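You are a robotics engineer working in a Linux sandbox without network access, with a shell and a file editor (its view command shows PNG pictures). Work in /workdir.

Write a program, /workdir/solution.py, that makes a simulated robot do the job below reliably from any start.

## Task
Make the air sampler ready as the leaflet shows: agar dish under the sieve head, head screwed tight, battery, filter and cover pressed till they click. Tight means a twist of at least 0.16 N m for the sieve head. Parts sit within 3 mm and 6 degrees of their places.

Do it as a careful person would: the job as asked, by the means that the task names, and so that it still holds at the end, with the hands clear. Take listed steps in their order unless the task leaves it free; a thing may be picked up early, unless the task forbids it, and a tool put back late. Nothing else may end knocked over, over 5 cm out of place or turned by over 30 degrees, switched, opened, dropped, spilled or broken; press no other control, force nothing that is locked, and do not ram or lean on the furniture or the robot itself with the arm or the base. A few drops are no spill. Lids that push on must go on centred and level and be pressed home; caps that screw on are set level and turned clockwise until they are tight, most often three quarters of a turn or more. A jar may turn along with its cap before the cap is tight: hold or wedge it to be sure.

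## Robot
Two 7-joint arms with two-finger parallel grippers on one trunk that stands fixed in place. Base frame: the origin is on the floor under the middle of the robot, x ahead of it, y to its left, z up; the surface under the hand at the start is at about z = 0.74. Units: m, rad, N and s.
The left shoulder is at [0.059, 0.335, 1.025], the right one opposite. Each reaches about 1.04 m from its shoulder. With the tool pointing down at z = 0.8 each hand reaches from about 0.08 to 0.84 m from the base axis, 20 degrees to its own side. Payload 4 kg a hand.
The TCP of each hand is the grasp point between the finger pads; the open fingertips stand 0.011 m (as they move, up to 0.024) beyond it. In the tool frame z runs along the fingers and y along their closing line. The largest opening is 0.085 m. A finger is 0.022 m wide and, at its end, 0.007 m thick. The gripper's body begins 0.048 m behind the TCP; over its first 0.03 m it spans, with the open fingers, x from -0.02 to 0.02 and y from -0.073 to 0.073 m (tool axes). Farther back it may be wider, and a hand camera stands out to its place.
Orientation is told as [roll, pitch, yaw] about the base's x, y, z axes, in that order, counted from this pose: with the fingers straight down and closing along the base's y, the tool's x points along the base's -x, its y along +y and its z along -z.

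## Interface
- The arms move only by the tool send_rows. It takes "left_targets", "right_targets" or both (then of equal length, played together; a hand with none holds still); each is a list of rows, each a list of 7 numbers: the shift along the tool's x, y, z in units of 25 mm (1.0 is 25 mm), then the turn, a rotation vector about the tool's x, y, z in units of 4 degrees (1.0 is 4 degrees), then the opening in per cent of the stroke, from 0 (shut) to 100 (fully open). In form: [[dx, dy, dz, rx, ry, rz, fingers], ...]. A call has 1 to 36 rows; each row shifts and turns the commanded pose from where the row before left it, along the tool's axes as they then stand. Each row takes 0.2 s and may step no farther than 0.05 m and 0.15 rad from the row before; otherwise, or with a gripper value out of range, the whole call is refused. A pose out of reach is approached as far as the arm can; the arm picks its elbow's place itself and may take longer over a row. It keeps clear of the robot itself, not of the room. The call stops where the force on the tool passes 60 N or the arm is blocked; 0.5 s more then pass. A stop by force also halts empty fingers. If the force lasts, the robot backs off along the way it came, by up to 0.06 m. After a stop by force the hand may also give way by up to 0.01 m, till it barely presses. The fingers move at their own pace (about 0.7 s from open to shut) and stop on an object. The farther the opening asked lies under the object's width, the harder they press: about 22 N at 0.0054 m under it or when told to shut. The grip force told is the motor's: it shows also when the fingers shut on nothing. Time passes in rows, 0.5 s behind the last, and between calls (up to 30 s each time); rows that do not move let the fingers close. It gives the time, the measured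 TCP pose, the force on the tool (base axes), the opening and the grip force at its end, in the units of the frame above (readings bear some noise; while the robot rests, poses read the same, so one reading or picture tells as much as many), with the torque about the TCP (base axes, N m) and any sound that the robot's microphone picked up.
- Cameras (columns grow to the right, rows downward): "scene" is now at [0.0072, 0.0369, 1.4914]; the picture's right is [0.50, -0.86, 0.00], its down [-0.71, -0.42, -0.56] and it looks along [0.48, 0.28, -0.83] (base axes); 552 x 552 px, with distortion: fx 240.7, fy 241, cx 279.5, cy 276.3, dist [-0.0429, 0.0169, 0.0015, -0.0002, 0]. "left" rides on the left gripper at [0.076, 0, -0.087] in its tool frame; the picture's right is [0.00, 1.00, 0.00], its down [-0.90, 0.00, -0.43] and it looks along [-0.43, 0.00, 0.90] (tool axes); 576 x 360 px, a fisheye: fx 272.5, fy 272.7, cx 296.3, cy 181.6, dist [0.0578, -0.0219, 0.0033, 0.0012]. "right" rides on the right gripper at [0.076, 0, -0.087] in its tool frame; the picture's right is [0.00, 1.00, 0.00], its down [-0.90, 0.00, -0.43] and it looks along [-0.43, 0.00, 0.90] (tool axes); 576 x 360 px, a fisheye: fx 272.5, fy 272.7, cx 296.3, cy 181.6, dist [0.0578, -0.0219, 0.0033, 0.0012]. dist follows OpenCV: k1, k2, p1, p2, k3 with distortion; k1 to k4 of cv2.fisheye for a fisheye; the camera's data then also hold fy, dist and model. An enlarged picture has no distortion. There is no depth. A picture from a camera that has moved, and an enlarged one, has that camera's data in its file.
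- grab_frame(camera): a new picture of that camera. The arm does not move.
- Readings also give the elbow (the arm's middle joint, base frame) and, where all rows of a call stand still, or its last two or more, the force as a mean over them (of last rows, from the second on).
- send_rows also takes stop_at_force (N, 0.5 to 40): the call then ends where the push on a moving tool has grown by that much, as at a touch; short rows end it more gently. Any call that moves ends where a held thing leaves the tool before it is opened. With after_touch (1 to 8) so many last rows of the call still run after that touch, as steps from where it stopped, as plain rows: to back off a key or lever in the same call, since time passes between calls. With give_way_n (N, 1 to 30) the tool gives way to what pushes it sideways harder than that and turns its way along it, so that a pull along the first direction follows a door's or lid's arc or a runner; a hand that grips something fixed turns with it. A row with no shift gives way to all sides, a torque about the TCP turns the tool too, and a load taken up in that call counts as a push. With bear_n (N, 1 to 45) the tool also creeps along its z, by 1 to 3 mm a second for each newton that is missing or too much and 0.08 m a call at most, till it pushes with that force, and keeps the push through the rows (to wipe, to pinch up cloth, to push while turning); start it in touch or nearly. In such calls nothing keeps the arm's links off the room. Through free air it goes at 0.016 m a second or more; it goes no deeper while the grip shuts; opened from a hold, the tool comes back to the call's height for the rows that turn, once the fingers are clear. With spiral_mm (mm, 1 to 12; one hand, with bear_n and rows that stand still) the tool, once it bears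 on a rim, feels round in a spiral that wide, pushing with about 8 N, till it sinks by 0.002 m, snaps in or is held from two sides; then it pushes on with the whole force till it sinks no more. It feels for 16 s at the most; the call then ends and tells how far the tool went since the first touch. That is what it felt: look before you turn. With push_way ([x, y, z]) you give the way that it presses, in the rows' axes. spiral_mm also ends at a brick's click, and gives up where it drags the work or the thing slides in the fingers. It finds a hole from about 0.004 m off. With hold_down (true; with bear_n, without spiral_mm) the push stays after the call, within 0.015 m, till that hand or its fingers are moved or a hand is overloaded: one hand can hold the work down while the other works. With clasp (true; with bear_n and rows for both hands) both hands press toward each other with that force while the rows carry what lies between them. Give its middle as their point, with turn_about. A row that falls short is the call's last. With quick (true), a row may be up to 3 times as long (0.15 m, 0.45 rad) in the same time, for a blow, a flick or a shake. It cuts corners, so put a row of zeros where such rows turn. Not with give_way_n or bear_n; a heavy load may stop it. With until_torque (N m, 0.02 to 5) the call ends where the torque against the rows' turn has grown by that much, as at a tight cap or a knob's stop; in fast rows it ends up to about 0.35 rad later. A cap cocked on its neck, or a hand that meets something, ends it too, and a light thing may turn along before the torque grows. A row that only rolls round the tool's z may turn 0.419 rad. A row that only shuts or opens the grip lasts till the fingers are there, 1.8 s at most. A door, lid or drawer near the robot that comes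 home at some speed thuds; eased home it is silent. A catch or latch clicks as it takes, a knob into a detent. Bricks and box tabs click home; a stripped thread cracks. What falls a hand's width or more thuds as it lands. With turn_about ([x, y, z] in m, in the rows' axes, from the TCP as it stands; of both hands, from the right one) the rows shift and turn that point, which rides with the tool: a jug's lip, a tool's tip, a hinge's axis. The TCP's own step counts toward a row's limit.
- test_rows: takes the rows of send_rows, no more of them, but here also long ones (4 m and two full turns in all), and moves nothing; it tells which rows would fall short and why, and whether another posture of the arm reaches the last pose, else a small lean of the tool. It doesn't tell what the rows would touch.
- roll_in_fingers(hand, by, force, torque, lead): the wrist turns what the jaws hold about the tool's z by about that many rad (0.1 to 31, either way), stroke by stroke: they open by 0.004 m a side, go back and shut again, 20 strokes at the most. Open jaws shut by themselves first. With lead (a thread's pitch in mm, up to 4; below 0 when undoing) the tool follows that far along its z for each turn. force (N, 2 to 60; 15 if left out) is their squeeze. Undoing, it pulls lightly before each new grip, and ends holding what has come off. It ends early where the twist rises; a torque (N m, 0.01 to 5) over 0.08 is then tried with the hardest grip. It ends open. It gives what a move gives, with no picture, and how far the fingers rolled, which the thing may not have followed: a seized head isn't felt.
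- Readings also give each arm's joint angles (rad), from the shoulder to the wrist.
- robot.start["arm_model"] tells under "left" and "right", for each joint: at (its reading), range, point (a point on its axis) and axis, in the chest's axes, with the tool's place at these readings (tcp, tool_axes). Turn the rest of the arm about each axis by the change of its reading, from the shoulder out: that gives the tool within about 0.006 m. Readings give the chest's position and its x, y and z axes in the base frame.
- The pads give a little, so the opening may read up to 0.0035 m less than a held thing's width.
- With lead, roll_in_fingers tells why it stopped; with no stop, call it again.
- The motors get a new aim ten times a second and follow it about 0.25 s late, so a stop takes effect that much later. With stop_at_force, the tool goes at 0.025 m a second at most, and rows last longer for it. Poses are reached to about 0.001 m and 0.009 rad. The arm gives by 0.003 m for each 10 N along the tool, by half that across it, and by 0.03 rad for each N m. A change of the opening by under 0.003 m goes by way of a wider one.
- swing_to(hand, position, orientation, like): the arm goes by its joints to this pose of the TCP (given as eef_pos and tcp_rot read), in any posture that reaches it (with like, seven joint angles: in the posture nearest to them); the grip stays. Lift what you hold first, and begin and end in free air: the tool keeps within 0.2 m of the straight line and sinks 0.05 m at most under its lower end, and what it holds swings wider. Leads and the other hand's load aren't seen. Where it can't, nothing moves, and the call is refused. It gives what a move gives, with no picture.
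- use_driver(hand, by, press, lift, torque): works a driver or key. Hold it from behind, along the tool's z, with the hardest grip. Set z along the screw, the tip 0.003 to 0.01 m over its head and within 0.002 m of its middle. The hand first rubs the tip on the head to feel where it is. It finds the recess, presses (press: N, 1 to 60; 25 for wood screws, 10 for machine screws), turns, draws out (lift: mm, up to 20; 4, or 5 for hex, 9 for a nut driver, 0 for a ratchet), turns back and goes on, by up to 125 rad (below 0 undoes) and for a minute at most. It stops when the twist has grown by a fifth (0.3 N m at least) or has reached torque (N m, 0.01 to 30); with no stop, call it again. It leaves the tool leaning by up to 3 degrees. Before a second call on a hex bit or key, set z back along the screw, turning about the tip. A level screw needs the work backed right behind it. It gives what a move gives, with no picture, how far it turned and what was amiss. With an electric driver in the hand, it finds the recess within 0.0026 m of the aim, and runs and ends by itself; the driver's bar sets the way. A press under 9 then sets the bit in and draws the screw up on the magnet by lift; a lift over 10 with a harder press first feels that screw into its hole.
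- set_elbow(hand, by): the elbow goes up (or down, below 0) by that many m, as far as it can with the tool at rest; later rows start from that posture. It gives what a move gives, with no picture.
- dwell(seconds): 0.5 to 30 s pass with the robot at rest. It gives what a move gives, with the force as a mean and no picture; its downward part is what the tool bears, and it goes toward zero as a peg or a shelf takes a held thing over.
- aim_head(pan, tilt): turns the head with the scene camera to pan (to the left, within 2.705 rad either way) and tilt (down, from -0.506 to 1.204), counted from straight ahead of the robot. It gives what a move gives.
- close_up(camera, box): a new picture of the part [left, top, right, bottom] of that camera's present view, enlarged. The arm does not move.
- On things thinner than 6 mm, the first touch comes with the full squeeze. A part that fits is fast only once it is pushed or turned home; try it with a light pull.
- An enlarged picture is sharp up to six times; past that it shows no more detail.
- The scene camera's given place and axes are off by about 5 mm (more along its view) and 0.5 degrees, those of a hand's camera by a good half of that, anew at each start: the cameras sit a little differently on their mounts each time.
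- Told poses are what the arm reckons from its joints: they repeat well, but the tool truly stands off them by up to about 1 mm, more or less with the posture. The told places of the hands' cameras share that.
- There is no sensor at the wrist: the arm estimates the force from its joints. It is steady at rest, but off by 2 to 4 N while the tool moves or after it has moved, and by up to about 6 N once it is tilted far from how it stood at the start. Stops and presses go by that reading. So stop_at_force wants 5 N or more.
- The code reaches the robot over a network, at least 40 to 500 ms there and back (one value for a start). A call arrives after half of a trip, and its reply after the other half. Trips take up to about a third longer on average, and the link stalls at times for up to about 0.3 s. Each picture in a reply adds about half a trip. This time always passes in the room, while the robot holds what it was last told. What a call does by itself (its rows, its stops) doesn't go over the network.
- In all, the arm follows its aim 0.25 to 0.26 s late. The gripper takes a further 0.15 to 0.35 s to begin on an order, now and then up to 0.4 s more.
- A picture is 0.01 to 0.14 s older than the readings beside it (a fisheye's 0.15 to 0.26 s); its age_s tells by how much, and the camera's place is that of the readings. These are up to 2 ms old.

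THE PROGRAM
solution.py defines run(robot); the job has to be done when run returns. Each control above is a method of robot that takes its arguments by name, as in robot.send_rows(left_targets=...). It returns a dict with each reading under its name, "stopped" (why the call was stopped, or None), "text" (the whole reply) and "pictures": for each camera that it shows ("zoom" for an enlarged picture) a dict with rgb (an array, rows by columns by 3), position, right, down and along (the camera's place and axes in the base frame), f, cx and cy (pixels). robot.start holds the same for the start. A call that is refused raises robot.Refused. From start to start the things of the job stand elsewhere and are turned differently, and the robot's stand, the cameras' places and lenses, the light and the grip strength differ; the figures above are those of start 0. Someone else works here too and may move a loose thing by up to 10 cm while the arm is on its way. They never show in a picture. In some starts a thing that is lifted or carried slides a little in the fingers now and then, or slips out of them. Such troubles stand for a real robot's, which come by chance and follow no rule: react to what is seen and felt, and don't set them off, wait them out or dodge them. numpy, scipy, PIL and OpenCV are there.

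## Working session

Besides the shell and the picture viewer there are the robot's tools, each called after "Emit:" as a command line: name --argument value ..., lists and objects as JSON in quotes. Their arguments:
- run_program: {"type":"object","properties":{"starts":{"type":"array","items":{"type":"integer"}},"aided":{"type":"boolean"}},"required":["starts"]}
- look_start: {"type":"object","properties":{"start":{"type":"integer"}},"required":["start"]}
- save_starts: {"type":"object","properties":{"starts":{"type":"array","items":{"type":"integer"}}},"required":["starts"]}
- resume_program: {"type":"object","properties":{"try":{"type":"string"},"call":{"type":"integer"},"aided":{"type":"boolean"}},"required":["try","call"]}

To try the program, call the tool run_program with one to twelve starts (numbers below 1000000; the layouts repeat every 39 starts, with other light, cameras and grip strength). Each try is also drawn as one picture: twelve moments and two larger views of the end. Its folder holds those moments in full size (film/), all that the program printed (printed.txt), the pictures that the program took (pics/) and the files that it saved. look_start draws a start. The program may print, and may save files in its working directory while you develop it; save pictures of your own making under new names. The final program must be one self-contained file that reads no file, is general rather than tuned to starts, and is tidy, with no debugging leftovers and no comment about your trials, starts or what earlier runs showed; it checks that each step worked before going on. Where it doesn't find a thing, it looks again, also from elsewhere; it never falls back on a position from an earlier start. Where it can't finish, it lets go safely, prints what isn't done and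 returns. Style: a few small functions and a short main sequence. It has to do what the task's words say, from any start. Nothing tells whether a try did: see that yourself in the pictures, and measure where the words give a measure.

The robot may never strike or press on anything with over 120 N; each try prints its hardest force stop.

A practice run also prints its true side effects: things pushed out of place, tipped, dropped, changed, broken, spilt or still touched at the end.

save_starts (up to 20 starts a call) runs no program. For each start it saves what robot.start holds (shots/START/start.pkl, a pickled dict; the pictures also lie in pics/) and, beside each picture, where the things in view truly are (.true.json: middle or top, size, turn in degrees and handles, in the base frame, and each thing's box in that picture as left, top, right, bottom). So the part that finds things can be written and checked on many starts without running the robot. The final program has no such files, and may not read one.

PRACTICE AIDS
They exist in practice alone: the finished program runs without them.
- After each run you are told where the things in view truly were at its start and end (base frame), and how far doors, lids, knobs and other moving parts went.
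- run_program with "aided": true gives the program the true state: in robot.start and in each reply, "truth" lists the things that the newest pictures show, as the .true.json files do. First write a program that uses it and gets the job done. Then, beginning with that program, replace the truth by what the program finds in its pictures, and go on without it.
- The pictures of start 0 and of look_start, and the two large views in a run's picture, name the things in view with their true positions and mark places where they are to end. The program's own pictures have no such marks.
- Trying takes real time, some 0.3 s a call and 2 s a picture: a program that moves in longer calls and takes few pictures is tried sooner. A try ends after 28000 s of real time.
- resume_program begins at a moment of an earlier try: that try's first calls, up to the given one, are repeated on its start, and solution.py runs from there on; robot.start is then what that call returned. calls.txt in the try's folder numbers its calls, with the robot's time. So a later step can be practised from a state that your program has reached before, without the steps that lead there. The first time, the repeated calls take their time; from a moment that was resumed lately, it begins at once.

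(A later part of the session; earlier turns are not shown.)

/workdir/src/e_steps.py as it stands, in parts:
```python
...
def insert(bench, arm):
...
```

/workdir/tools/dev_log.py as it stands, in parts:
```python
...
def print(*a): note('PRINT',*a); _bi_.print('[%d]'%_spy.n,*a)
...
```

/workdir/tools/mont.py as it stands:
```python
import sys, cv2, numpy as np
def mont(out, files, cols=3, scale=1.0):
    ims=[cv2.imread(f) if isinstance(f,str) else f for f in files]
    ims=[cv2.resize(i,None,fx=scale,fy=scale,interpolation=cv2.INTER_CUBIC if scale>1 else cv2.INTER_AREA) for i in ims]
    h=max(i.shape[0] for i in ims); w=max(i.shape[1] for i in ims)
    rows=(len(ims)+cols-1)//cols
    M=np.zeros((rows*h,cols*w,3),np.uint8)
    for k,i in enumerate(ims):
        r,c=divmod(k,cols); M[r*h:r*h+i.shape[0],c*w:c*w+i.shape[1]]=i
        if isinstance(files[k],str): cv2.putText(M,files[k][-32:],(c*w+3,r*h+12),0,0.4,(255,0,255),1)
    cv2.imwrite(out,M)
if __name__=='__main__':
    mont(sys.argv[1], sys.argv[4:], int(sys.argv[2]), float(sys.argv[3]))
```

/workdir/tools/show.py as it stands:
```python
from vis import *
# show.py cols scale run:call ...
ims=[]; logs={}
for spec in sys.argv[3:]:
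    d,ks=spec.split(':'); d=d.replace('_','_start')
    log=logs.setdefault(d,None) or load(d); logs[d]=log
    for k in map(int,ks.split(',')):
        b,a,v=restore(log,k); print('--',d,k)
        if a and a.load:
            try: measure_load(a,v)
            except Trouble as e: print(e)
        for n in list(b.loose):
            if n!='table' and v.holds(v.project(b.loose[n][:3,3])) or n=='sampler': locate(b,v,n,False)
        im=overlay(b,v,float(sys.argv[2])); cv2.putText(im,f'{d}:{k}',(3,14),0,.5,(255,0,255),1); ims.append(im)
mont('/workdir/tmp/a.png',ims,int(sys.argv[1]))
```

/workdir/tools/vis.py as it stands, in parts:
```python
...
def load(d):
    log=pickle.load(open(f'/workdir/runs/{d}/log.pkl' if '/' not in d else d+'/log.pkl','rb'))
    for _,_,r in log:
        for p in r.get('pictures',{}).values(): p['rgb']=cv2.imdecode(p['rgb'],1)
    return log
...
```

View /workdir/runs/012_start5/film.png

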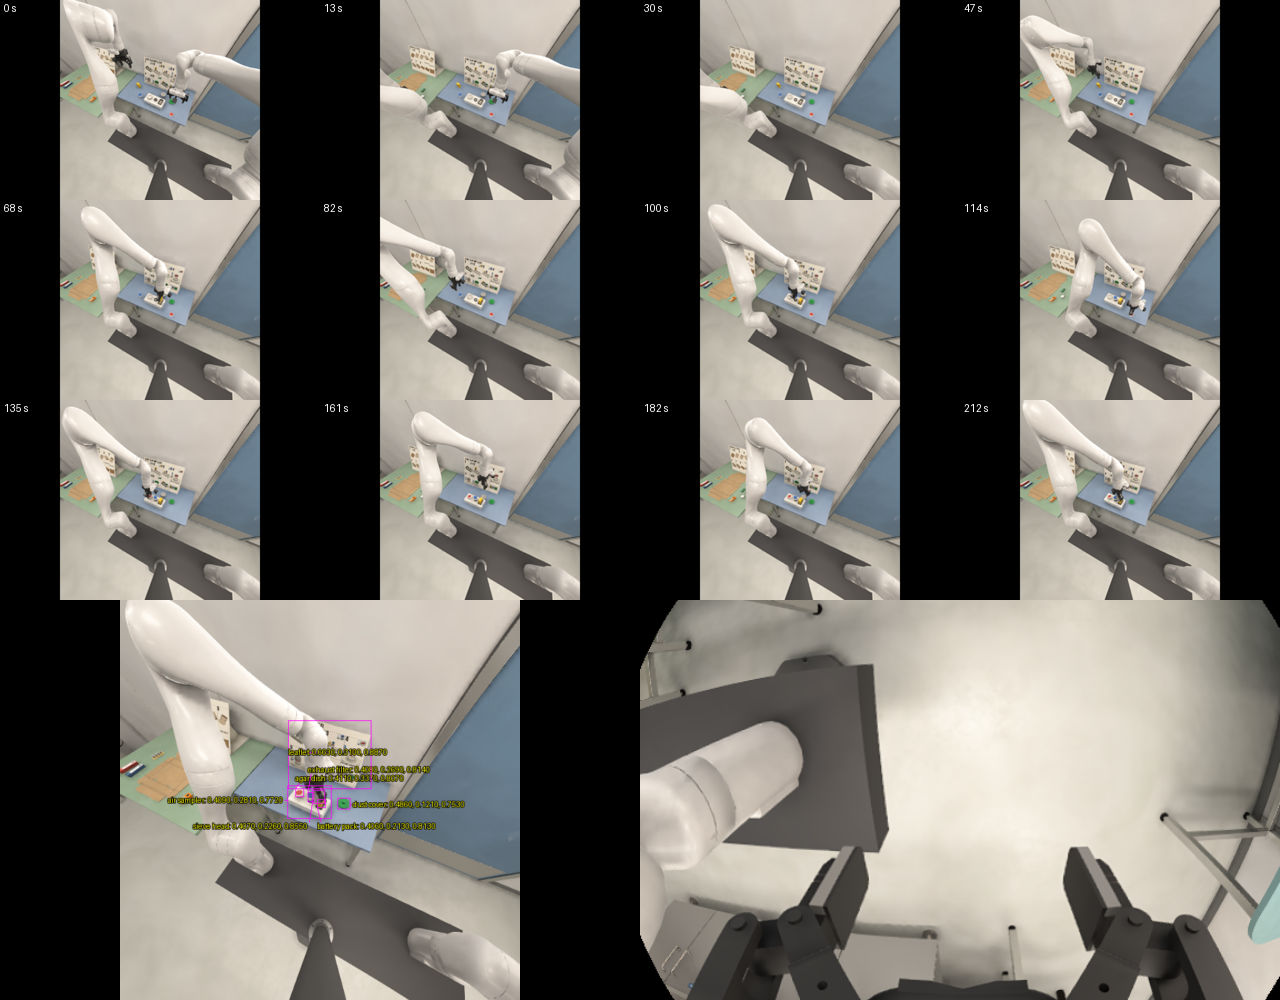

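```bash
cd /workdir/tools && cat > ../tmp/q.py <<'EOF'
import sys; sys.path.insert(0,'/workdir/tools')
from vis import *
for s,a,b,side in ((3,120,146,'left'),(10,108,120,'left'),(10,162,175,'left'),(7,149,162,'left')):
    log=load(f'012_start{s}'); print('==',s)
    for k in range(a,b):
        n,args,r=log[k]
        if side+'_moment' in r: print(k,n,len(args.get(side+'_targets',[])),'m',r[side+'_moment'],'f',r[side+'_force'],'o',r[side+'_opening'],r[side+'_grip_force'],'yaw',r[side+'_tcp_rot'][2],'j7',r[side+'_joint angles'][6])
EOF
python3 ../tmp/q.py
```

```text
== 3
120 send_rows 1 m [0.04, -0.14, 0.12] f [-1.0, -0.2, 0.4] o 0.0624 0.0 yaw 1.536 j7 0.892
121 send_rows 15 m [-0.06, -0.01, 0.13] f [0.2, 1.7, -0.9] o 0.0624 0.0 yaw -2.649 j7 -0.672
122 send_rows 1 m [0.04, -0.01, -0.01] f [0.4, 1.3, -1.3] o 0.0548 30.3 yaw -2.651 j7 -0.672
123 send_rows 15 m [0.12, -0.06, -0.18] f [-1.7, 0.9, -0.5] o 0.0548 30.2 yaw 1.675 j7 0.782
124 send_rows 1 m [0.01, -0.02, 0.02] f [-0.2, 0.8, -0.2] o 0.062 0.0 yaw 1.686 j7 0.775
125 send_rows 14 m [-0.19, -0.06, 0.07] f [-0.4, 0.9, 0.1] o 0.062 0.1 yaw -2.648 j7 -0.67
126 send_rows 1 m [-0.13, -0.01, 0.05] f [0.0, 1.4, 0.2] o 0.0548 29.9 yaw -2.648 j7 -0.67
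127 send_rows 2 m [0.15, -0.23, 0.35] f [-2.3, -0.6, 0.3] o 0.054 28.2 yaw -2.806 j7 -0.552
128 send_rows 1 m [-0.27, 0.1, -0.05] f [-0.4, 2.5, -0.4] o 0.0624 0.0 yaw -2.815 j7 -0.545
129 send_rows 2 m [0.1, 0.13, 0.09] f [0.4, 0.0, -0.4] o 0.0624 0.1 yaw -2.647 j7 -0.67
130 send_rows 1 m [0.18, 0.2, 0.15] f [-0.3, 0.6, 2.1] o 0.0548 30.9 yaw -2.649 j7 -0.67
131 send_rows 2 m [-0.14, 0.04, 0.2] f [0.3, 1.9, 0.0] o 0.0544 29.8 yaw -2.812 j7 -0.546
132 send_rows 1 m [-0.17, -0.01, 0.11] f [0.0, 1.8, -0.1] o 0.0616 0.1 yaw -2.812 j7 -0.546
133 send_rows 2 m [0.22, -0.22, 0.12] f [-0.7, -0.3, 0.6] o 0.0616 0.0 yaw -2.646 j7 -0.668
134 send_rows 1 m [0.2, -0.16, 0.11] f [-0.6, -0.3, 0.5] o 0.0548 30.1 yaw -2.647 j7 -0.668
135 send_rows 2 m [-0.08, -0.25, 0.07] f [-2.3, 1.0, 0.9] o 0.0544 29.0 yaw -2.812 j7 -0.543
136 send_rows 1 m [-0.1, -0.23, -0.02] f [-1.9, 1.3, 0.6] o 0.0616 0.1 yaw -2.812 j7 -0.543
137 send_rows 2 m [-0.24, -0.12, 0.06] f [-0.8, 2.0, -1.2] o 0.0616 0.0 yaw -2.644 j7 -0.668
138 send_rows 1 m [-0.24, 0.07, -0.02] f [-0.5, 1.9, 1.2] o 0.0548 30.6 yaw -2.644 j7 -0.67
139 send_rows 2 m [-0.14, 0.09, 0.01] f [-0.8, 1.0, -0.7] o 0.0544 29.8 yaw -2.815 j7 -0.539
140 send_rows 1 m [-0.06, 0.08, -0.01] f [0.7, 1.5, -1.3] o 0.0616 0.1 yaw -2.817 j7 -0.539
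141 send_rows 2 m [-0.04, -0.06, 0.02] f [0.1, 0.9, -0.7] o 0.0616 0.0 yaw -2.646 j7 -0.688
142 send_rows 1 m [-0.06, -0.1, 0.02] f [-0.7, 0.5, 1.2] o 0.0548 29.9 yaw -2.646 j7 -0.688
143 send_rows 2 m [0.1, 0.18, 0.09] f [1.4, -0.4, 0.4] o 0.0544 29.3 yaw -2.81 j7 -0.564
144 send_rows 1 m [0.01, 0.11, 0.01] f [0.5, 0.5, 0.3] o 0.062 0.1 yaw -2.819 j7 -0.557
145 send_rows 2 m [-0.17, 0.2, 0.07] f [0.2, 1.0, 1.1] o 0.062 0.2 yaw -2.648 j7 -0.682
== 10
108 send_rows 1 m [0.22, -0.24, -0.01] f [-1.9, 0.2, 2.8] o 0.0544 38.8 yaw -1.644 j7 -1.367
109 send_rows 15 m [0.07, -0.15, 0.0] f [1.1, -2.1, 4.0] o 0.0544 38.6 yaw 2.541 j7 0.597
110 send_rows 1 m [0.12, -0.15, -0.02] f [1.1, -0.5, 0.7] o 0.0624 0.0 yaw 2.541 j7 0.599
111 send_rows 15 m [0.39, -0.23, -0.05] f [0.6, -1.0, 1.1] o 0.0624 0.0 yaw -1.643 j7 -1.361
112 send_rows 1 m [0.27, 0.23, 0.18] f [0.4, -1.8, 0.9] o 0.0548 39.1 yaw -1.644 j7 -1.358
113 send_rows 15 m [0.62, -0.45, 0.38] f [-1.3, -2.9, 1.5] o 0.0548 38.4 yaw 2.543 j7 0.593
114 send_rows 1 m [0.47, -0.04, 0.0] f [0.6, -1.6, 2.0] o 0.0616 0.0 yaw 2.543 j7 0.6
115 send_rows 15 m [0.48, -0.09, 0.05] f [1.7, -2.0, 1.3] o 0.0616 0.0 yaw -1.646 j7 -1.349
116 send_rows 1 m [0.14, -0.17, -0.07] f [-1.4, -0.4, 1.4] o 0.0548 38.6 yaw -1.646 j7 -1.349
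117 send_rows 15 m [0.33, -0.13, 0.42] f [-0.1, -0.2, 3.3] o 0.0548 39.4 yaw 3.083 j7 0.087
118 send_rows 1 m [0.31, -0.15, 0.42] f [0.5, -0.1, 2.8] o 0.062 0.0 yaw 3.083 j7 0.087
119 send_rows 12 m [0.18, -0.27, 0.03] f [1.2, 0.1, 1.0] o 0.062 0.0 yaw -1.642 j7 -1.374
== 10
162 send_rows 15 m [0.21, -0.15, 0.05] f [0.8, -0.7, 2.1] o 0.062 0.1 yaw -1.635 j7 -1.401
163 send_rows 1 m [0.22, 0.16, 0.08] f [2.1, -1.4, 2.6] o 0.0548 39.3 yaw -1.637 j7 -1.4
164 send_rows 15 m [0.4, -0.11, 0.04] f [0.2, -1.2, 1.6] o 0.0548 38.6 yaw 3.021 j7 0.115
165 send_rows 1 m [0.38, -0.08, 0.03] f [0.8, -1.1, 2.0] o 0.062 0.0 yaw 3.03 j7 0.106
166 send_rows 12 m [0.04, -0.01, 0.26] f [1.5, 0.4, 1.5] o 0.062 0.1 yaw -1.642 j7 -1.393
167 send_rows 1 m [0.09, 0.03, 0.21] f [-2.0, 0.5, 3.6] o 0.0544 39.0 yaw -1.646 j7 -1.391
168 send_rows 2 m [0.52, 0.09, 0.43] f [-2.4, -2.5, 2.5] o 0.0544 38.8 yaw -1.806 j7 -1.243
169 send_rows 1 m [0.42, 0.09, 0.07] f [1.7, -1.7, 0.8] o 0.0628 0.1 yaw -1.805 j7 -1.243
170 send_rows 2 m [0.2, -0.04, 0.13] f [1.6, -0.7, 1.0] o 0.0628 0.1 yaw -1.648 j7 -1.393
171 send_rows 1 m [0.16, -0.13, 0.14] f [0.5, -0.4, 3.3] o 0.0544 38.3 yaw -1.649 j7 -1.393
172 send_rows 2 m [0.14, -0.39, 1.28] f [-1.2, -1.8, 2.5] o 0.0544 38.3 yaw -1.782 j7 -1.269
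173 send_rows 1 m [0.32, -0.29, -0.02] f [1.1, -0.2, 1.9] o 0.0624 0.1 yaw -1.819 j7 -1.234
174 send_rows 2 m [0.2, -0.01, 0.23] f [0.8, 0.0, 2.1] o 0.0624 0.2 yaw -1.649 j7 -1.391
== 7
149 send_rows 15 m [0.1, -0.02, 0.15] f [0.4, 0.2, -1.7] o 0.0619 0.1 yaw 2.642 j7 -0.115
150 send_rows 1 m [0.22, 0.14, 0.14] f [1.6, 2.0, 1.9] o 0.054 20.4 yaw 2.642 j7 -0.115
151 send_rows 15 m [0.19, -0.32, 0.06] f [-0.5, 0.1, -0.8] o 0.054 20.1 yaw 0.7 j7 1.651
152 send_rows 1 m [0.41, -0.26, 0.28] f [-1.2, -2.7, -2.3] o 0.0623 0.1 yaw 0.709 j7 1.644
153 send_rows 14 m [0.2, -0.07, 0.26] f [0.4, -1.4, -0.2] o 0.0623 0.0 yaw 2.646 j7 -0.12
154 send_rows 1 m [0.15, 0.16, 0.24] f [2.4, 1.6, -0.6] o 0.054 20.3 yaw 2.644 j7 -0.12
155 send_rows 2 m [0.11, 0.01, 0.54] f [0.8, 2.1, -0.7] o 0.054 20.6 yaw 2.487 j7 0.023
156 send_rows 1 m [0.06, 0.08, 0.31] f [1.1, 0.0, -1.7] o 0.0623 0.1 yaw 2.473 j7 0.035
157 send_rows 2 m [0.09, 0.17, 0.36] f [0.8, -0.6, 0.1] o 0.0623 0.1 yaw 2.644 j7 -0.12
158 send_rows 1 m [0.29, 0.09, 0.31] f [0.3, 0.3, -1.0] o 0.0547 23.6 yaw 2.642 j7 -0.12
159 send_rows 2 m [0.19, 0.19, 0.81] f [2.7, -0.1, -2.4] o 0.054 20.9 yaw 2.489 j7 0.021
160 send_rows 1 m [0.14, 0.19, 0.28] f [0.8, -0.7, 0.3] o 0.0623 0.1 yaw 2.473 j7 0.031
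161 send_rows 2 m [0.24, -0.04, 0.16] f [0.0, -1.6, -0.3] o 0.0623 0.0 yaw 2.646 j7 -0.124
```

```bash
cd /workdir; awk -F'[][ ]' '$2>=30 && $2<=46' runs/012_start2/notes.txt | grep -v "leaflet\|dish\|head\|cover" | cut -c1-200; echo; awk -F'[][ ]' '$2>=163' runs/012_start7/notes.txt | grep -v leaflet | cut -c1-220;  echo; awk -F'[][ ]' '$2>=85 && $2<=102' runs/012_start11/notes.txt | grep -v leaflet | cut -c1-220
```

```text
[30 57]    .. send_rows {'stop_at_force': 22} stopped in row 10 (left hand): the force on the tool changed by as much as was asked; the commanded pose now l snap [0.3, 0.6, -0.2] [1.1, 1.3, 1.3]
[30 57] pressed 0.04777 [ 0.3  0.6 -0.2]
[33 60]   local sampler 0.9138 <406.1 376.7 740.4 | 29.0 0.1 0.2> MISS [-0.9  0.6  0.9] tilt 0
[33 60]   inspect battery 1 <0.1 0.3 0.4 | 0.0 0.2 -0.0> MISS [-1.2  0.9  0.3] tilt 0
[33 60] plan take the filter 0.1379 left <481.1 568.1 785.7 | -59.9 0.0 -0.0> 0.032
[33 60] travel left 0 1.808 [ 0.48  0.51  0.91  1.58  0.   -0.  ]
[35 62]   local sampler 0.9073 <408.4 377.5 740.4 | 29.0 0.1 0.2> MISS [1.5 1.4 0.9] tilt 0
[35 62]   local filter 0.8507 <482.9 566.6 740.0 | 0.1 0.0 -0.0> MISS [ 1.9 -0.4  0.5] tilt 0
[35 62] plan take the filter 0.1326 left <482.9 566.6 785.7 | -59.9 0.0 -0.0> 0.032
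[37 65]   search filter 0.7291 0.564 <429.0 576.3 740.0 | 0.3 -0.0 -0.0> MISS [33.  -5.7  6.5] tilt 81 [0.73 0.56]
[37 65] PRINT Trouble: the filter is no longer where it was
[43 72] plan take the filter 0.1318 left <429.0 576.3 785.7 | -59.7 -0.0 0.0> 0.032
[43 72] travel left 0 0.4 [ 0.44  0.59  0.91  1.51 -0.    0.  ]
[45 73]   local sampler 0.7079 <404.5 376.5 740.5 | 28.6 0.1 0.2> MISS [-2.4  0.4  1. ] tilt 0
[45 73]   local filter 0.1493 <423.6 579.1 740.0 | 0.2 -0.0 -0.0> MISS [25.6 -2.9  8.5] tilt 90
[45 73] travel left 0 2.8 [0.26 1.5  1.   1.5  0.   0.  ]

[163 398]   local sampler 0.8203 <597.3 -102.0 740.8 | 90.1 0.3 0.0> MISS [0.4 0.2 1.3] tilt 0
[163 398]   inspect head 0.7692 <-0.0 -0.1 -0.3 | 0.0 -0.7 -0.0> MISS [0.3 0.2 0.3] tilt 0
[163 398] plan take the cover 1.141 right <383.1 -321.1 777.6 | -179.8 -0.0 0.0> 0.018
[163 398] travel left 19 7.802 [ 0.26  1.5   1.   -1.5   0.    0.  ]
[165 409] travel right 0 3 [ 0.32  0.03  0.91 -0.02 -0.    0.  ]
[167 413]   search sampler 0 0 None  [0.58 0.12 0.44 0.05 0.42 0.04 0.39 0.06 0.38 0.1 ]
[167 413]   local cover 0.878 <383.0 -320.3 740.0 | 0.1 0.0 -0.0> MISS [-1.   0.7  0.5] tilt 0
[167 413] plan take the cover 0.9387 right <383.0 -320.3 777.7 | -179.9 -0.0 0.0> 0.018
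[169 417]   local cover 0.9839 <383.1 -320.4 740.2 | 1.0 0.0 -0.0> MISS [-0.8  0.6  0.7] tilt 0
[170 421] at <383.0 -320.9 777.9 | -179.6 0.1 0.0> [-0.15 -0.53  0.12]
[171 423] gripped 0.0179 24.5
[172 425] plan put the cover in 0.748 right <597.1 -46.3 855.3 | 179.0 0.1 0.3>
[172 425] travel right 0 2.4 [ 0.61  0.49  0.91 -0.5   0.    0.01]
[173 429] PRINT Trouble: the right arm fell short of its aim
[178 436] plan put the cover in 0.7435 right <597.1 -46.3 855.3 | 179.0 0.1 0.3>
[178 436] travel right 0 0.2 [ 0.61  0.49  0.91 -0.5   0.    0.01]
[179 437] PRINT Trouble: the right arm fell short of its aim
[184 444] plan put the cover in 0.7401 right <597.1 -46.3 855.3 | 179.0 0.1 0.3>
[184 444] travel right 0 0.2 [ 0.61  0.49  0.91 -0.5   0.    0.01]
[185 445] PRINT Trouble: the right arm fell short of its aim
[185 445] PRINT gave up
[185 445] cpu 26.64

[87 143]   local sampler 0.8302 <403.9 377.2 740.5 | -69.5 -0.2 0.1> MISS [-0.2 -0.7  1. ] tilt 0
[87 143]   inspect head 0.7941 <-0.1 0.1 -0.7 | -0.0 0.0 0.2> MISS [0.  0.  0.1] tilt 0
[87 143] plan turn the head 1.39 left <424.6 325.7 838.4 | 170.5 -7.8 0.1> <0.8 1.4 36.7 | -120.0 -8.0 0.0> 2.094
[87 143] travel left 0 1.4 [ 0.36 -0.01  0.91 -0.16 -0.14  0.  ]
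[89 146]   local sampler 0.9627 <404.3 378.5 740.6 | -69.5 -0.2 0.1> MISS [0.2 0.6 1.1] tilt 0
[89 146]   local cover 1 <267.9 80.9 740.0 | -0.6 0.0 0.0> MISS [0.9 0.9 0.5] tilt 0
[89 146] plan turn the head 1.32 left <424.9 327.0 838.4 | 170.5 -7.8 0.1> <0.8 1.4 36.7 | -120.0 -8.0 0.0> 2.094
[91 147]   local sampler 0.5486 <403.7 378.3 740.5 | -70.5 -0.2 0.1> MISS [-0.5  0.4  1. ] tilt 0
[91 147]   search sampler 0 0 None  [0.73 0.14 0.64 0.15 0.63 0.07 0.62 0.08 0.59 0.27]
[91 147] PRINT Trouble: the sampler is no longer where it was
[97 156] plan turn the head 1.318 left <424.9 327.0 838.4 | 170.5 -7.8 0.1> <0.8 1.4 36.7 | -120.0 -8.0 0.0> 2.094
[97 156] travel left 0 0.2 [ 0.36 -0.01  0.91 -0.16 -0.14  0.  ]
[99 156]   local sampler 0.9596 <404.2 377.8 740.6 | -69.6 -0.2 0.2> MISS [ 0.1 -0.1  1.1] tilt 0
[99 156]   local cover 1 <267.0 80.4 740.0 | -0.7 0.0 0.0> MISS [-0.   0.4  0.5] tilt 0
[99 156] plan turn the head 1.318 left <424.7 326.2 838.5 | 170.4 -7.8 0.1> <0.8 1.4 36.7 | -120.0 -8.0 0.0> 2.094
[101 159]   local sampler 0.8596 <404.3 377.9 740.6 | -69.5 -0.2 0.2> MISS [ 0.1 -0.1  1.1] tilt 0
```

```bash
cd /workdir/tools && cat > ../tmp/q.py <<'EOF'
import sys; sys.path.insert(0,'/workdir/tools')
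from vis import *
log=load('012_start7')
for k in (166,170,172,173,179):
    n,args,r=log[k]; print(k,n,{a:b for a,b in r.items() if a not in('pictures','truth') and not a.startswith('chest')})
ims=[]
log=load('012_start2')
for k in (35,37,45):
    ims.append(log[k][2]['pictures']['zoom']['rgb'][...,::-1])
    print([t for t in log[k][2]['truth'] if 'filter' in t['name']])
print(log[36][1], {a:b for a,b in log[36][2].items() if a.startswith('left')})
log=load('012_start10')
for k in (35,37):
    ims.append(log[k][2]['pictures']['zoom']['rgb'][...,::-1])
    print([t for t in log[k][2]['truth'] if 'filter' in t['name']])
log=load('012_start5')
print([k for k in range(70,105) if log[k][0]=='close_up'])
ims.append(log[[k for k in range(70,105) if log[k][0]=='close_up'][2]][2]['pictures']['zoom']['rgb'][...,::-1])
mont('/workdir/tmp/a.png',ims,3)
EOF
python3 ../tmp/q.py; grep -n "^173\|^ *173" ../runs/012_start7/calls.txt | cut -c1-600
```

```text
166 send_rows {'stopped': None, 'time': 413.1, 'left_eef_pos': [0.081, 0.5894, 0.9993], 'left_tcp_rot': [0.005, -0.004, 3.136], 'left_force': [-0.1, 0.1, -1.8], 'left_moment': [0.08, -0.12, 0.11], 'left_opening': 0.0623, 'left_grip_force': 0.0, 'left_joint angles': [-0.384, -0.147, 0.998, 2.094, 0.14, 1.136, 1.323], 'left_elbow': [0.005, 0.3171, 1.4418], 'right_eef_pos': [0.3836, -0.3209, 0.9053], 'right_tcp_rot': [0.001, -0.003, 3.141], 'right_force': [0.6, -0.7, 3.0], 'right_moment': [0.22, -0.12, 0.05], 'right_opening': 0.0623, 'right_grip_force': 0.1, 'right_joint angles': [2.302, -0.379, 2.105, 2.129, 0.433, 0.864, -0.459], 'right_elbow': [0.1722, -0.432, 1.418], "right joints allow a turn about the tool's z of": [2.967, -4.538], 'head pan, tilt': [-0.346, 0.831]}
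170 send_rows {'stopped': None, 'time': 420.9, 'left_eef_pos': [0.081, 0.5894, 0.9993], 'left_tcp_rot': [0.005, -0.004, 3.136], 'left_force': [0.6, -1.9, -1.9], 'left_moment': [0.41, -0.04, 0.14], 'left_opening': 0.0623, 'left_grip_force': 0.0, 'left_joint angles': [-0.384, -0.147, 0.998, 2.093, 0.138, 1.138, 1.323], 'left_elbow': [0.005, 0.3171, 1.4418], 'right_eef_pos': [0.383, -0.3209, 0.7779], 'right_tcp_rot': [0.0, 0.002, -3.135], 'right_force': [1.2, 0.1, 3.7], 'right_moment': [0.12, 0.08, -0.03], 'right_opening': 0.0346, 'right_grip_force': 0.1, 'right_joint angles': [2.642, -0.641, 2.515, 2.276, 0.869, 0.476, -0.829], 'right_elbow': [0.2862, -0.434, 1.364], "right joints allow a turn about the tool's z of": [2.967, -4.363], 'head pan, tilt': [-0.346, 0.831]}
172 send_rows {'stopped': None, 'time': 425.3, 'left_eef_pos': [0.081, 0.5894, 0.9993], 'left_tcp_rot': [0.005, -0.004, 3.136], 'left_force': [1.3, 0.7, 0.0], 'left_moment': [0.06, 0.04, 0.15], 'left_opening': 0.0623, 'left_grip_force': 0.0, 'left_joint angles': [-0.384, -0.145, 1.0, 2.093, 0.138, 1.138, 1.325], 'left_elbow': [0.005, 0.3171, 1.4418], 'right_eef_pos': [0.3822, -0.3205, 0.9047], 'right_tcp_rot': [0.0, 0.002, 3.14], 'right_force': [0.9, 1.4, 0.1], 'right_moment': [-0.07, 0.03, -0.01], 'right_opening': 0.0179, 'right_grip_force': 24.9, 'right_joint angles': [2.285, -0.382, 2.082, 2.14, 0.443, 0.857, -0.473], 'right_elbow': [0.1701, -0.4349, 1.4168], "right joints allow a turn about the tool's z of": [2.967, -4.538], 'head pan, tilt': [-0.346, 0.831]}
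173 send_rows {'stopped': None, 'time': 429.2, 'left_eef_pos': [0.081, 0.5894, 0.9993], 'left_tcp_rot': [0.005, -0.004, 3.136], 'left_force': [0.8, 0.4, -0.3], 'left_moment': [0.11, -0.01, 0.17], 'left_opening': 0.0623, 'left_grip_force': 0.0, 'left_joint angles': [-0.384, -0.147, 0.998, 2.093, 0.138, 1.138, 1.323], 'left_elbow': [0.005, 0.3171, 1.4418], 'right_eef_pos': [0.5883, -0.0707, 0.9048], 'right_tcp_rot': [0.005, 0.004, 3.131], 'right_force': [1.8, 0.7, 3.0], 'right_moment': [0.01, 0.13, -0.11], 'right_opening': 0.0179, 'right_grip_force': 23.7, 'right_joint angles': [3.06, -1.194, 1.646, 1.185, 1.199, 1.648, -1.114], 'right_elbow': [0.4491, -0.3499, 1.1852], 'right hand out of reach, approached as far as the arm can': 'row 12 (row 12: joint 1 at its end (1 is at the shoulder); short by 0.026 m and 0.0 rad)', "right joints allow a turn about the tool's z of": [1.92, -4.189], 'head pan, tilt': [-0.346, 0.831]}
179 send_rows {'stopped': None, 'time': 437.2, 'left_eef_pos': [0.0802, 0.5897, 0.9994], 'left_tcp_rot': [0.005, -0.004, 3.136], 'left_force': [0.5, -1.1, 0.2], 'left_moment': [0.26, -0.06, 0.21], 'left_opening': 0.0684, 'left_grip_force': 0.0, 'left_joint angles': [-0.384, -0.145, 1.002, 2.093, 0.138, 1.138, 1.328], 'left_elbow': [0.005, 0.3171, 1.4418], 'right_eef_pos': [0.5893, -0.071, 0.9051], 'right_tcp_rot': [0.005, 0.004, 3.123], 'right_force': [0.2, 0.5, 1.5], 'right_moment': [0.03, -0.06, -0.05], 'right_opening': 0.0179, 'right_grip_force': 24.5, 'right_joint angles': [3.06, -1.194, 1.649, 1.182, 1.197, 1.648, -1.119], 'right_elbow': [0.449, -0.3489, 1.186], 'right hand out of reach, approached as far as the arm can': 'row 1 (row 1: joint 1 at its end (1 is at the shoulder); short by 0.025 m and 0.0 rad)', "right joints allow a turn about the tool's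 z of": [1.92, -4.189], 'head pan, tilt': [-0.346, 0.831]}
[{'name': 'exhaust filter', 'centre': [0.481, 0.567, 0.764], 'size': [0.032, 0.032, 0.049], 'yaw': -127.0, 'tilt': 0, 'foot_top_z': [0.74, 0.789]}]
[{'name': 'exhaust filter', 'centre': [0.396, 0.582, 0.758], 'size': [0.032, 0.032, 0.049], 'yaw': -105.0, 'tilt': 81, 'foot_top_z': [0.733, 0.783]}]
[{'name': 'exhaust filter', 'centre': [0.398, 0.582, 0.756], 'size': [0.032, 0.032, 0.049], 'yaw': -101.0, 'tilt': 90, 'foot_top_z': [0.734, 0.778]}]
{'left_targets': [[-0.030669995830491237, 0.006550885609564183, 0.917617211487034, -0.023353545915669537, 0.009685708927582583, -0.006929710454629466, 56.47058823529411], [-0.031293279448467715, 0.005039836705611478, 0.9176057106792035, -0.02335354591566953, 0.009685708927582581, -0.0069297104546291715, 56.47058823529411], [-0.0319158232234229, 0.003528507547825299, 0.917591324842495, -0.02335354591566955, 0.009685708927582592, -0.00692971045463021, 56.47058823529411]]} {'left_eef_pos': [0.4834, 0.567, 0.8353], 'left_tcp_rot': [0.003, 0.002, -1.039], 'left_force': [0.3, -1.0, 0.7], 'left_moment': [0.12, 0.11, -0.09], 'left_opening': 0.0483, 'left_grip_force': 0.0, 'left_joint angles': [-0.501, 0.649, 0.017, 1.674, -0.01, 0.815, -1.581], 'left_elbow': [0.2809, 0.4571, 1.36], "left joints allow a turn about the tool's z of": [5.585, -2.443]}
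[{'name': 'exhaust filter', 'centre': [0.794, 0.068, 0.764], 'size': [0.032, 0.032, 0.049], 'yaw': 119.0, 'tilt': 0, 'foot_top_z': [0.74, 0.789]}]
[{'name': 'exhaust filter', 'centre': [0.846, 0.051, 0.765], 'size': [0.032, 0.032, 0.049], 'yaw': 112.0, 'tilt': 0, 'foot_top_z': [0.74, 0.789]}]
[71, 83, 85, 87, 92, 93, 102, 103]
173:173 429.2 s send_rows
```

View /workdir/tmp/a.png

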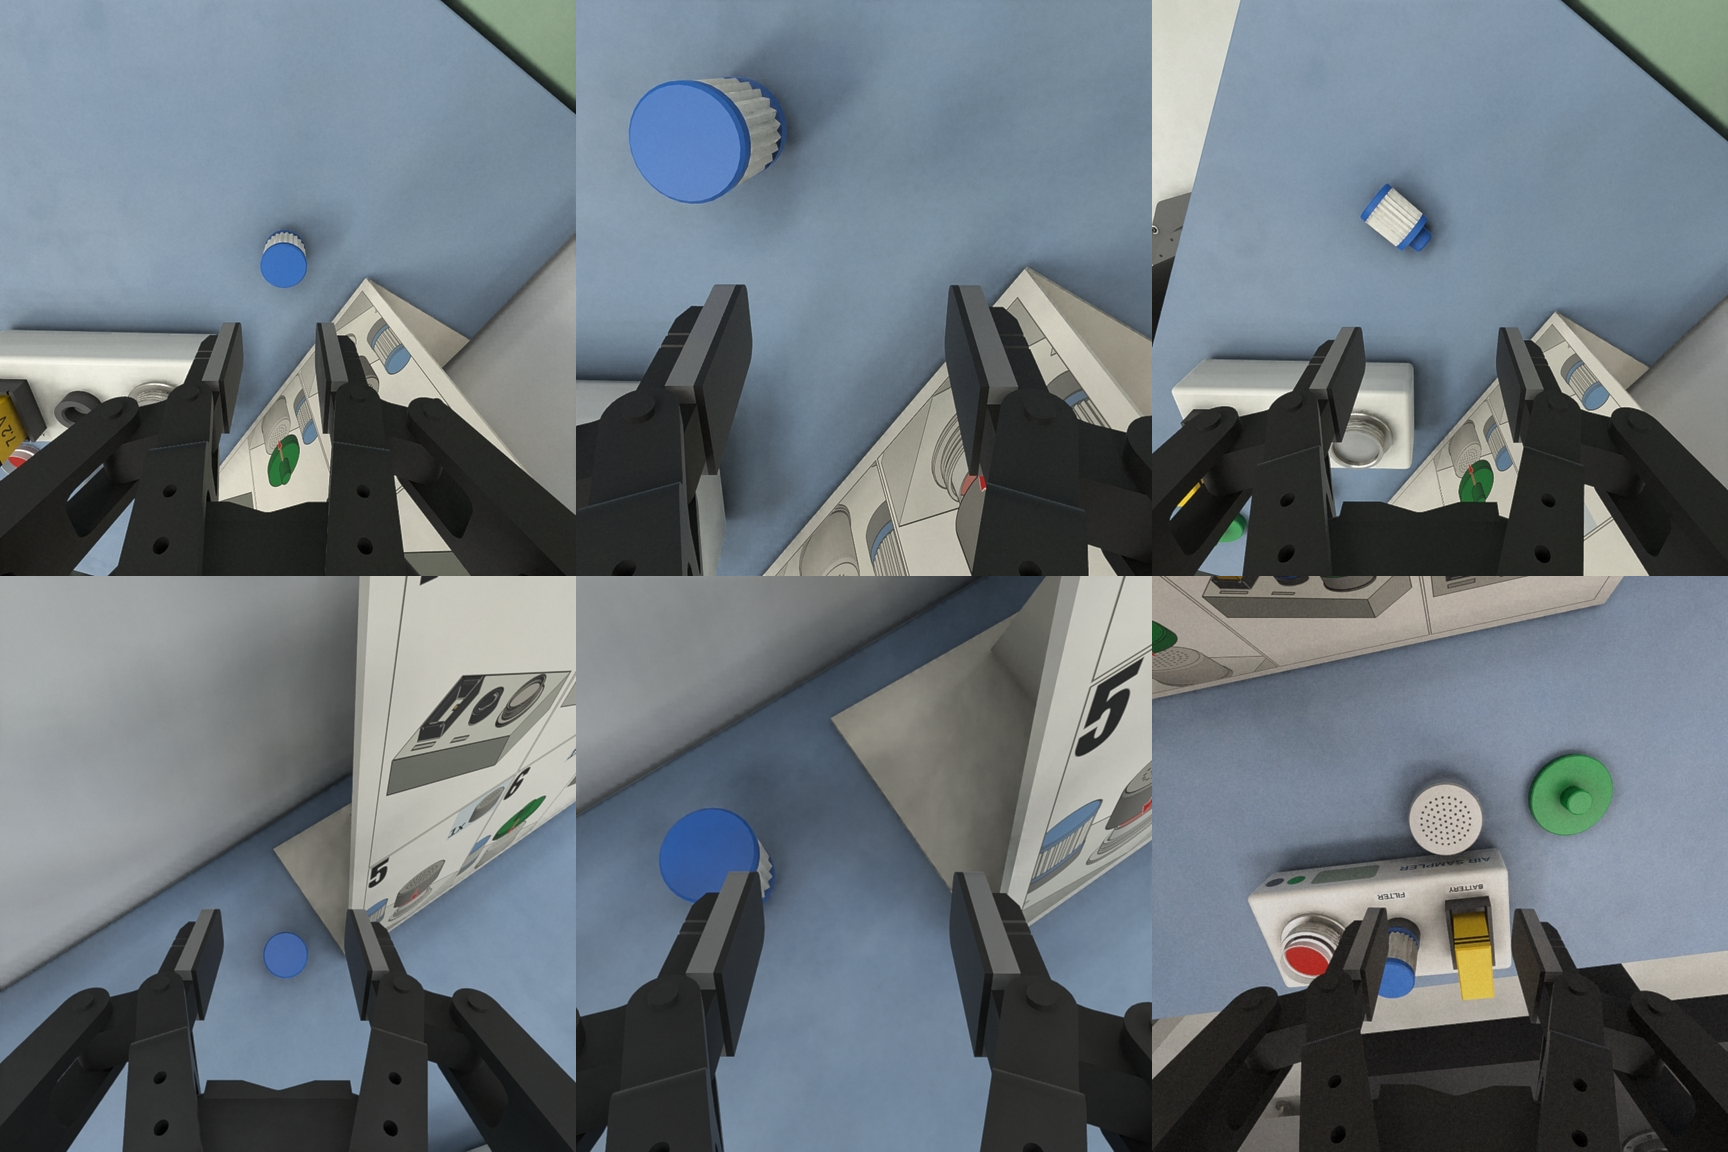

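```bash
cd /workdir; awk -F'[][ ]' '$2>=71' runs/012_start5/notes.txt | grep -v "leaflet" | cut -c1-220; cd tools; python3 show.py 3 1 012_5:87,92,93 >/dev/null
```

```text
[71 144]   local head 0.7719 <517.9 233.2 740.3 | 0.7 -0.0 0.0> MISS [-0.1  0.2  0.4] tilt 0
[72 148] at <518.7 232.7 774.7 | 130.2 0.2 -0.1> [ 0.82 -0.49 -0.9 ]
[73 150] gripped 0.0543 31.9
[74 152]    .. send_rows {} stopped in row 6 (left hand): the held thing left the tool; the commanded pose is now the measured one None [1.0, 0.3, -0.4] [-1.1, 0.4, 0.5]
[74 152] PRINT Trouble: stopped in row 6 (left hand): the held thing left the tool; the commanded pose is now the measured one
[80 161] travel left 0 5.6 [0.26 1.5  1.   1.5  0.   0.  ]
[83 168]   local sampler 0.9888 <400.4 280.0 740.9 | 87.1 0.3 -0.0> MISS [-8.6 -0.8  1.4] tilt 0
[83 168]   search head 0.8365 0.5625 <480.3 217.5 740.0 | -0.0 -0.0 0.0> MISS [-9.7 -1.5  0.1] tilt 0 [0.84 0.56 0.63 0.34 0.59 0.56]
[83 168]   local cover 1 <476.2 121.6 740.0 | 0.6 0.0 0.0> MISS [-9.7  0.6  0.5] tilt 0
[83 168] plan take the head 0.4758 left <480.3 217.5 775.3 | 170.0 0.0 -0.0> 0.054
[83 168] travel left 0 4.6 [ 0.43 -0.26  0.91  0.09  0.   -0.  ]
[85 176]   local sampler 0.5693 <398.8 280.8 740.9 | 88.0 0.3 -0.0> MISS [-10.2  -0.1   1.4] tilt 0
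[85 176]   search sampler 0.7061 0.7576 <409.5 280.5 740.1 | -92.6 -0.0 -0.0> MISS [ 0.5 -0.5  0.6] tilt 0 [0.71 0.76 0.63 0.16 0.61 0.47 0.59 0.19 0.57 0.18]
[85 176]   local head 0.2895 <478.8 218.1 740.0 | 0.2 -0.0 0.0> MISS [-11.2  -0.9   0.1] tilt 0
[85 176]   search head 0.8773 0.8175 <489.8 218.3 740.0 | 0.1 0.0 0.0> MISS [-0.2 -0.7  0.1] tilt 0 [0.88 0.82 0.69 0.11 0.68 0.16 0.64 0.11 0.62 0.17]
[85 176]   local cover 0.954 <486.1 120.5 740.0 | 0.7 0.0 -0.0> MISS [ 0.1 -0.5  0.5] tilt 0
[85 176] plan take the head 0.1216 left <489.8 218.3 775.4 | 170.1 -0.0 0.0> 0.054
[87 182]   local head 0.7832 <489.5 218.6 740.2 | -1.3 0.1 0.0> MISS [-0.5 -0.4  0.3] tilt 0
[88 186] at <488.9 218.6 775.3 | 169.8 -0.3 0.2> [-0.63  0.   -0.23]
[89 187] gripped 0.0543 32.3
[90 190] plan put the head in 0.1062 left <406.7 226.0 836.6 | 139.1 -0.1 0.2>
[90 190] travel left 0 0.8 [ 0.36 -0.29  0.91 -0.42 -0.    0.  ]
[92 192]   local sampler 0.6791 <409.3 280.8 740.1 | -92.5 0.0 0.0> MISS [ 0.3 -0.2  0.6] tilt 0
[92 192]   local cover 0.9438 <485.4 120.6 740.0 | 0.7 0.0 -0.0> MISS [-0.6 -0.4  0.5] tilt 0
[92 192] plan put the head in 0.04226 left <406.6 226.2 836.6 | 139.1 -0.1 0.2>
[93 192]   load 0.6974 <406.8 225.7 869.0 | -32.8 -0.6 -0.1> MISS [-0.3 -0.2  1.1] tilt 0 slid <0.2 -0.1 -0.2 | -0.0 0.5 -0.0>
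[93 192] plan put the head in 0.0491 left <406.4 226.3 836.5 | 139.1 -0.6 0.1>
[95 198]    .. send_rows {'stop_at_force': 8} stopped in row 9 (left hand): the force on the tool changed by as much as was asked; the commanded pose now li None [0.2, 0.6, 0.4] [-0.5, 1.3, 0.9]
[95 198] PRINT Trouble: the left hand met something on its way
[100 205] plan put the head in 0.04778 left <406.4 226.3 836.5 | 139.1 -0.6 0.1>
[100 205] travel left 0 0.2 [ 0.36 -0.29  0.91 -0.42 -0.01  0.  ]
[102 206]   local sampler 0.5911 <408.6 280.4 740.2 | -92.5 0.0 0.0> MISS [-0.4 -0.6  0.7] tilt 0
[102 206]   local cover 0.9425 <485.0 120.4 740.0 | 0.3 0.0 -0.0> MISS [-1.  -0.6  0.5] tilt 0
[102 206] plan put the head in 0.04601 left <405.7 225.9 836.5 | 139.1 -0.6 0.1>
[103 206]   load 0.5372 <405.7 227.1 870.7 | -32.8 3.1 0.2> MISS [ 0.4 -0.4  0.7] tilt 2 slid <0.8 0.0 -1.1 | -0.0 -3.1 -0.0>
[103 206] plan put the head in 0.07766 left <405.1 226.4 835.4 | 139.1 2.5 0.1>
[105 212]    .. send_rows {'stop_at_force': 8} stopped in row 9 (left hand): the force on the tool changed by as much as was asked; the commanded pose now li None [-1.6, -0.7, 1.5] [-0.3, 1.0, 0.2]
[105 212] PRINT Trouble: the left hand met something on its way
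[105 212] PRINT gave up
[105 212] cpu 24.8Traceback (most recent call last):
  File "/workdir/tools/show.py", line 13, in <module>
    if n!='table' and v.holds(v.project(b.loose[n][:3,3])) or n=='sampler': locate(b,v,n,False)
                                                                            ~~~~~~^^^^^^^^^^^^^
TypeError: locate() takes 3 positional arguments but 4 were given
```

```bash
cd /workdir/tools && sed -i 's/locate(b,v,n,False)/locate(b,v,n)/' show.py && cat > ../tmp/q.py <<'EOF'
import sys; sys.path.insert(0,'/workdir/tools')
from vis import *
for s in (2,3,5,7,8,9,10,11):
    log=load(f'012_start{s}'); print('==',s)
    if s==2: print(log[0][2]['arm_model']['left']['range'],log[0][2]['arm_model']['right']['range'])
    for side in ('left','right'):
        last=None; out=[]
        for k,(n,a,r) in enumerate(log):
            if side+'_joint angles' in r:
                j=np.array(r[side+'_joint angles'])
                if last is None or abs(j[2]-last[2])>.35 or n=='swing_to' and a['hand']==side: out.append('%d%s:(%.1f %.1f %.1f)'%(k,'S' if n=='swing_to' else '',*j[:3])); last=j
        print(side,' '.join(out))
EOF
python3 ../tmp/q.py
```

```text
== 2
[[-3.05433, 3.05433], [-2.19911, 2.19911], [-3.05433, 3.05433], [0.03491, 2.53073], [-3.05433, 3.05433], [-2.04204, 2.04204], [-3.05433, 3.05433]] [[-3.05433, 3.05433], [-2.19911, 2.19911], [-3.05433, 3.05433], [0.03491, 2.53073], [-3.05433, 3.05433], [-2.04204, 2.04204], [-3.05433, 3.05433]]
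left 0:(-0.3 0.4 0.5) 3S:(-0.5 0.0 0.1) 5:(-1.0 -0.1 0.5) 14:(-0.5 0.2 0.0) 46:(-1.1 -0.1 0.4) 49:(-0.5 0.1 -0.1) 63:(-1.3 -0.1 0.2) 66:(-0.6 0.1 -0.3)
right 0:(0.8 0.6 0.1) 8S:(0.8 0.0 -0.0) 10:(-0.3 -0.2 1.1)
== 3
left 0:(-0.5 0.4 0.2) 3S:(-0.5 0.0 0.2) 5:(-0.9 -0.1 0.6) 14:(-0.4 0.1 0.2) 23:(-0.2 0.2 -0.3) 91:(-0.4 0.5 -0.7) 93:(0.0 0.4 -0.1) 95:(-0.4 0.5 -0.7) 97:(0.0 0.4 -0.1) 99:(-0.4 0.5 -0.7) 101:(0.0 0.4 -0.2) 103:(-0.4 0.5 -0.7) 105:(0.0 0.4 -0.1) 107:(-0.4 0.5 -0.7) 109:(0.0 0.4 -0.1) 111:(-0.4 0.5 -0.7) 113:(0.0 0.4 -0.1) 115:(-0.4 0.5 -0.7) 117:(0.1 0.4 -0.1) 119:(-0.4 0.5 -0.7) 121:(0.1 0.4 -0.1) 123:(-0.4 0.5 -0.6) 125:(0.1 0.4 -0.1)
right 0:(0.9 0.4 0.1) 8S:(0.9 0.0 0.1) 10:(-0.2 -0.2 1.1)
== 5
left 0:(-0.2 0.5 0.5) 3S:(-0.5 0.0 0.1) 5:(-0.9 -0.1 0.6) 14:(-0.4 0.3 0.0) 16:(-0.7 0.7 -0.5) 23:(-0.4 0.5 -0.9) 72:(-0.1 0.8 -0.5) 81:(-1.1 -0.1 0.4) 84:(-0.1 0.5 -0.6)
right 0:(0.9 0.5 -0.0) 8S:(0.9 0.0 -0.1) 10:(-0.2 -0.2 1.1)
== 7
left 0:(-0.1 0.5 -0.7) 3S:(0.3 0.0 -0.1) 5:(-0.6 -0.1 0.9) 19:(0.3 0.7 -0.1) 33:(-0.5 -0.1 0.7) 37:(0.3 0.7 -0.1) 91:(-0.1 -0.1 0.9) 112:(0.6 0.7 0.0) 119:(0.5 1.1 -0.4) 121:(0.6 1.0 0.0) 123:(0.5 1.1 -0.4) 125:(0.6 1.0 0.0) 127:(0.5 1.1 -0.4) 129:(0.6 1.0 -0.0) 131:(0.5 1.1 -0.4) 133:(0.6 1.0 -0.0) 135:(0.5 1.1 -0.4) 137:(0.6 1.0 -0.0) 139:(0.5 1.1 -0.4) 141:(0.6 1.0 -0.0) 143:(0.5 1.1 -0.4) 145:(0.6 1.0 -0.0) 147:(0.4 1.1 -0.4) 149:(0.6 1.0 -0.0) 151:(0.5 1.1 -0.4) 153:(0.6 1.0 -0.0) 164:(-0.3 -0.1 0.8)
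right 0:(-0.7 0.5 -1.2) 7:(-1.3 0.3 -1.7) 8S:(-0.0 0.0 -0.1) 10:(-0.7 -0.1 0.8) 14:(0.1 -0.0 -0.3) 18:(-0.6 -0.1 0.8) 93:(0.5 0.4 0.3) 110:(0.8 -0.1 0.9) 166:(2.3 -0.4 2.1) 170:(2.6 -0.6 2.5) 172:(2.3 -0.4 2.1) 173:(3.1 -1.2 1.6)
== 8
left 0:(-0.0 0.5 -0.6) 3S:(0.1 0.0 -0.2) 5:(-0.8 -0.1 0.7) 73:(0.6 -0.3 1.2)
right 0:(-0.7 0.3 -1.3) 8S:(0.3 0.0 -0.0) 10:(-0.6 -0.1 0.8) 18:(0.6 1.0 -0.1) 25:(0.5 1.0 0.3) 36:(0.5 -0.2 1.0) 75:(0.6 0.6 0.6) 98:(1.0 1.0 1.1) 100:(0.8 0.9 0.6) 102:(1.0 1.0 1.1) 104:(0.8 0.9 0.6) 106:(1.0 1.1 1.1) 108:(0.8 0.9 0.6) 110:(1.0 1.1 1.1) 112:(0.8 0.9 0.6) 114:(1.0 1.1 1.1) 116:(0.8 0.9 0.6) 118:(1.0 1.1 1.1) 120:(0.8 0.9 0.7) 122:(1.0 1.1 1.1) 124:(0.8 0.9 0.7) 126:(1.0 1.1 1.1) 128:(0.8 0.9 0.6) 130:(1.0 1.1 1.1) 132:(0.8 0.9 0.7) 160:(0.2 -0.5 1.2)
== 9
left 0:(-0.2 0.2 -0.4) 3S:(0.0 0.0 -0.1) 5:(-0.7 -0.1 0.7) 14:(0.3 0.8 -0.1) 16:(0.3 1.0 0.6) 23:(-0.0 0.7 -0.3) 34:(0.1 0.9 0.0) 86:(0.4 1.1 0.5) 92:(0.3 1.1 0.1) 94:(0.4 1.1 0.5) 96:(0.3 1.1 0.1) 98:(0.4 1.1 0.5) 104:(0.3 1.1 0.1) 106:(0.4 1.1 0.5) 112:(0.3 1.1 0.1) 114:(0.4 1.1 0.5) 120:(0.3 1.1 0.1) 122:(0.4 1.1 0.5)
right 0:(-0.0 0.4 -0.7) 8S:(0.3 0.0 -0.2)
== 10
left 0:(1.9 -0.6 1.3) 3S:(0.1 0.0 0.2) 5:(-0.6 -0.1 0.9) 34:(-0.0 1.2 -0.4) 68:(0.1 0.9 0.2) 95:(0.3 1.1 0.6) 101:(0.2 1.1 0.2) 111:(0.3 1.1 0.6) 113:(0.2 1.1 0.2) 115:(0.3 1.1 0.6) 152:(0.2 1.1 0.2) 184:(0.2 1.0 0.6)
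right 0:(0.4 0.4 -0.3) 8S:(0.5 0.0 -0.0)
== 11
left 0:(-0.1 0.5 0.7) 3S:(-0.3 0.0 0.2) 5:(-0.8 -0.1 0.7) 15:(-0.4 0.1 0.3) 52:(0.3 0.3 -0.4) 163:(-0.8 -0.1 0.7) 166:(0.1 0.2 -0.3) 184:(-0.7 -0.1 0.7)
right 0:(0.9 0.4 -0.0) 9S:(0.8 0.0 -0.1) 11:(-0.2 -0.2 1.1)
```

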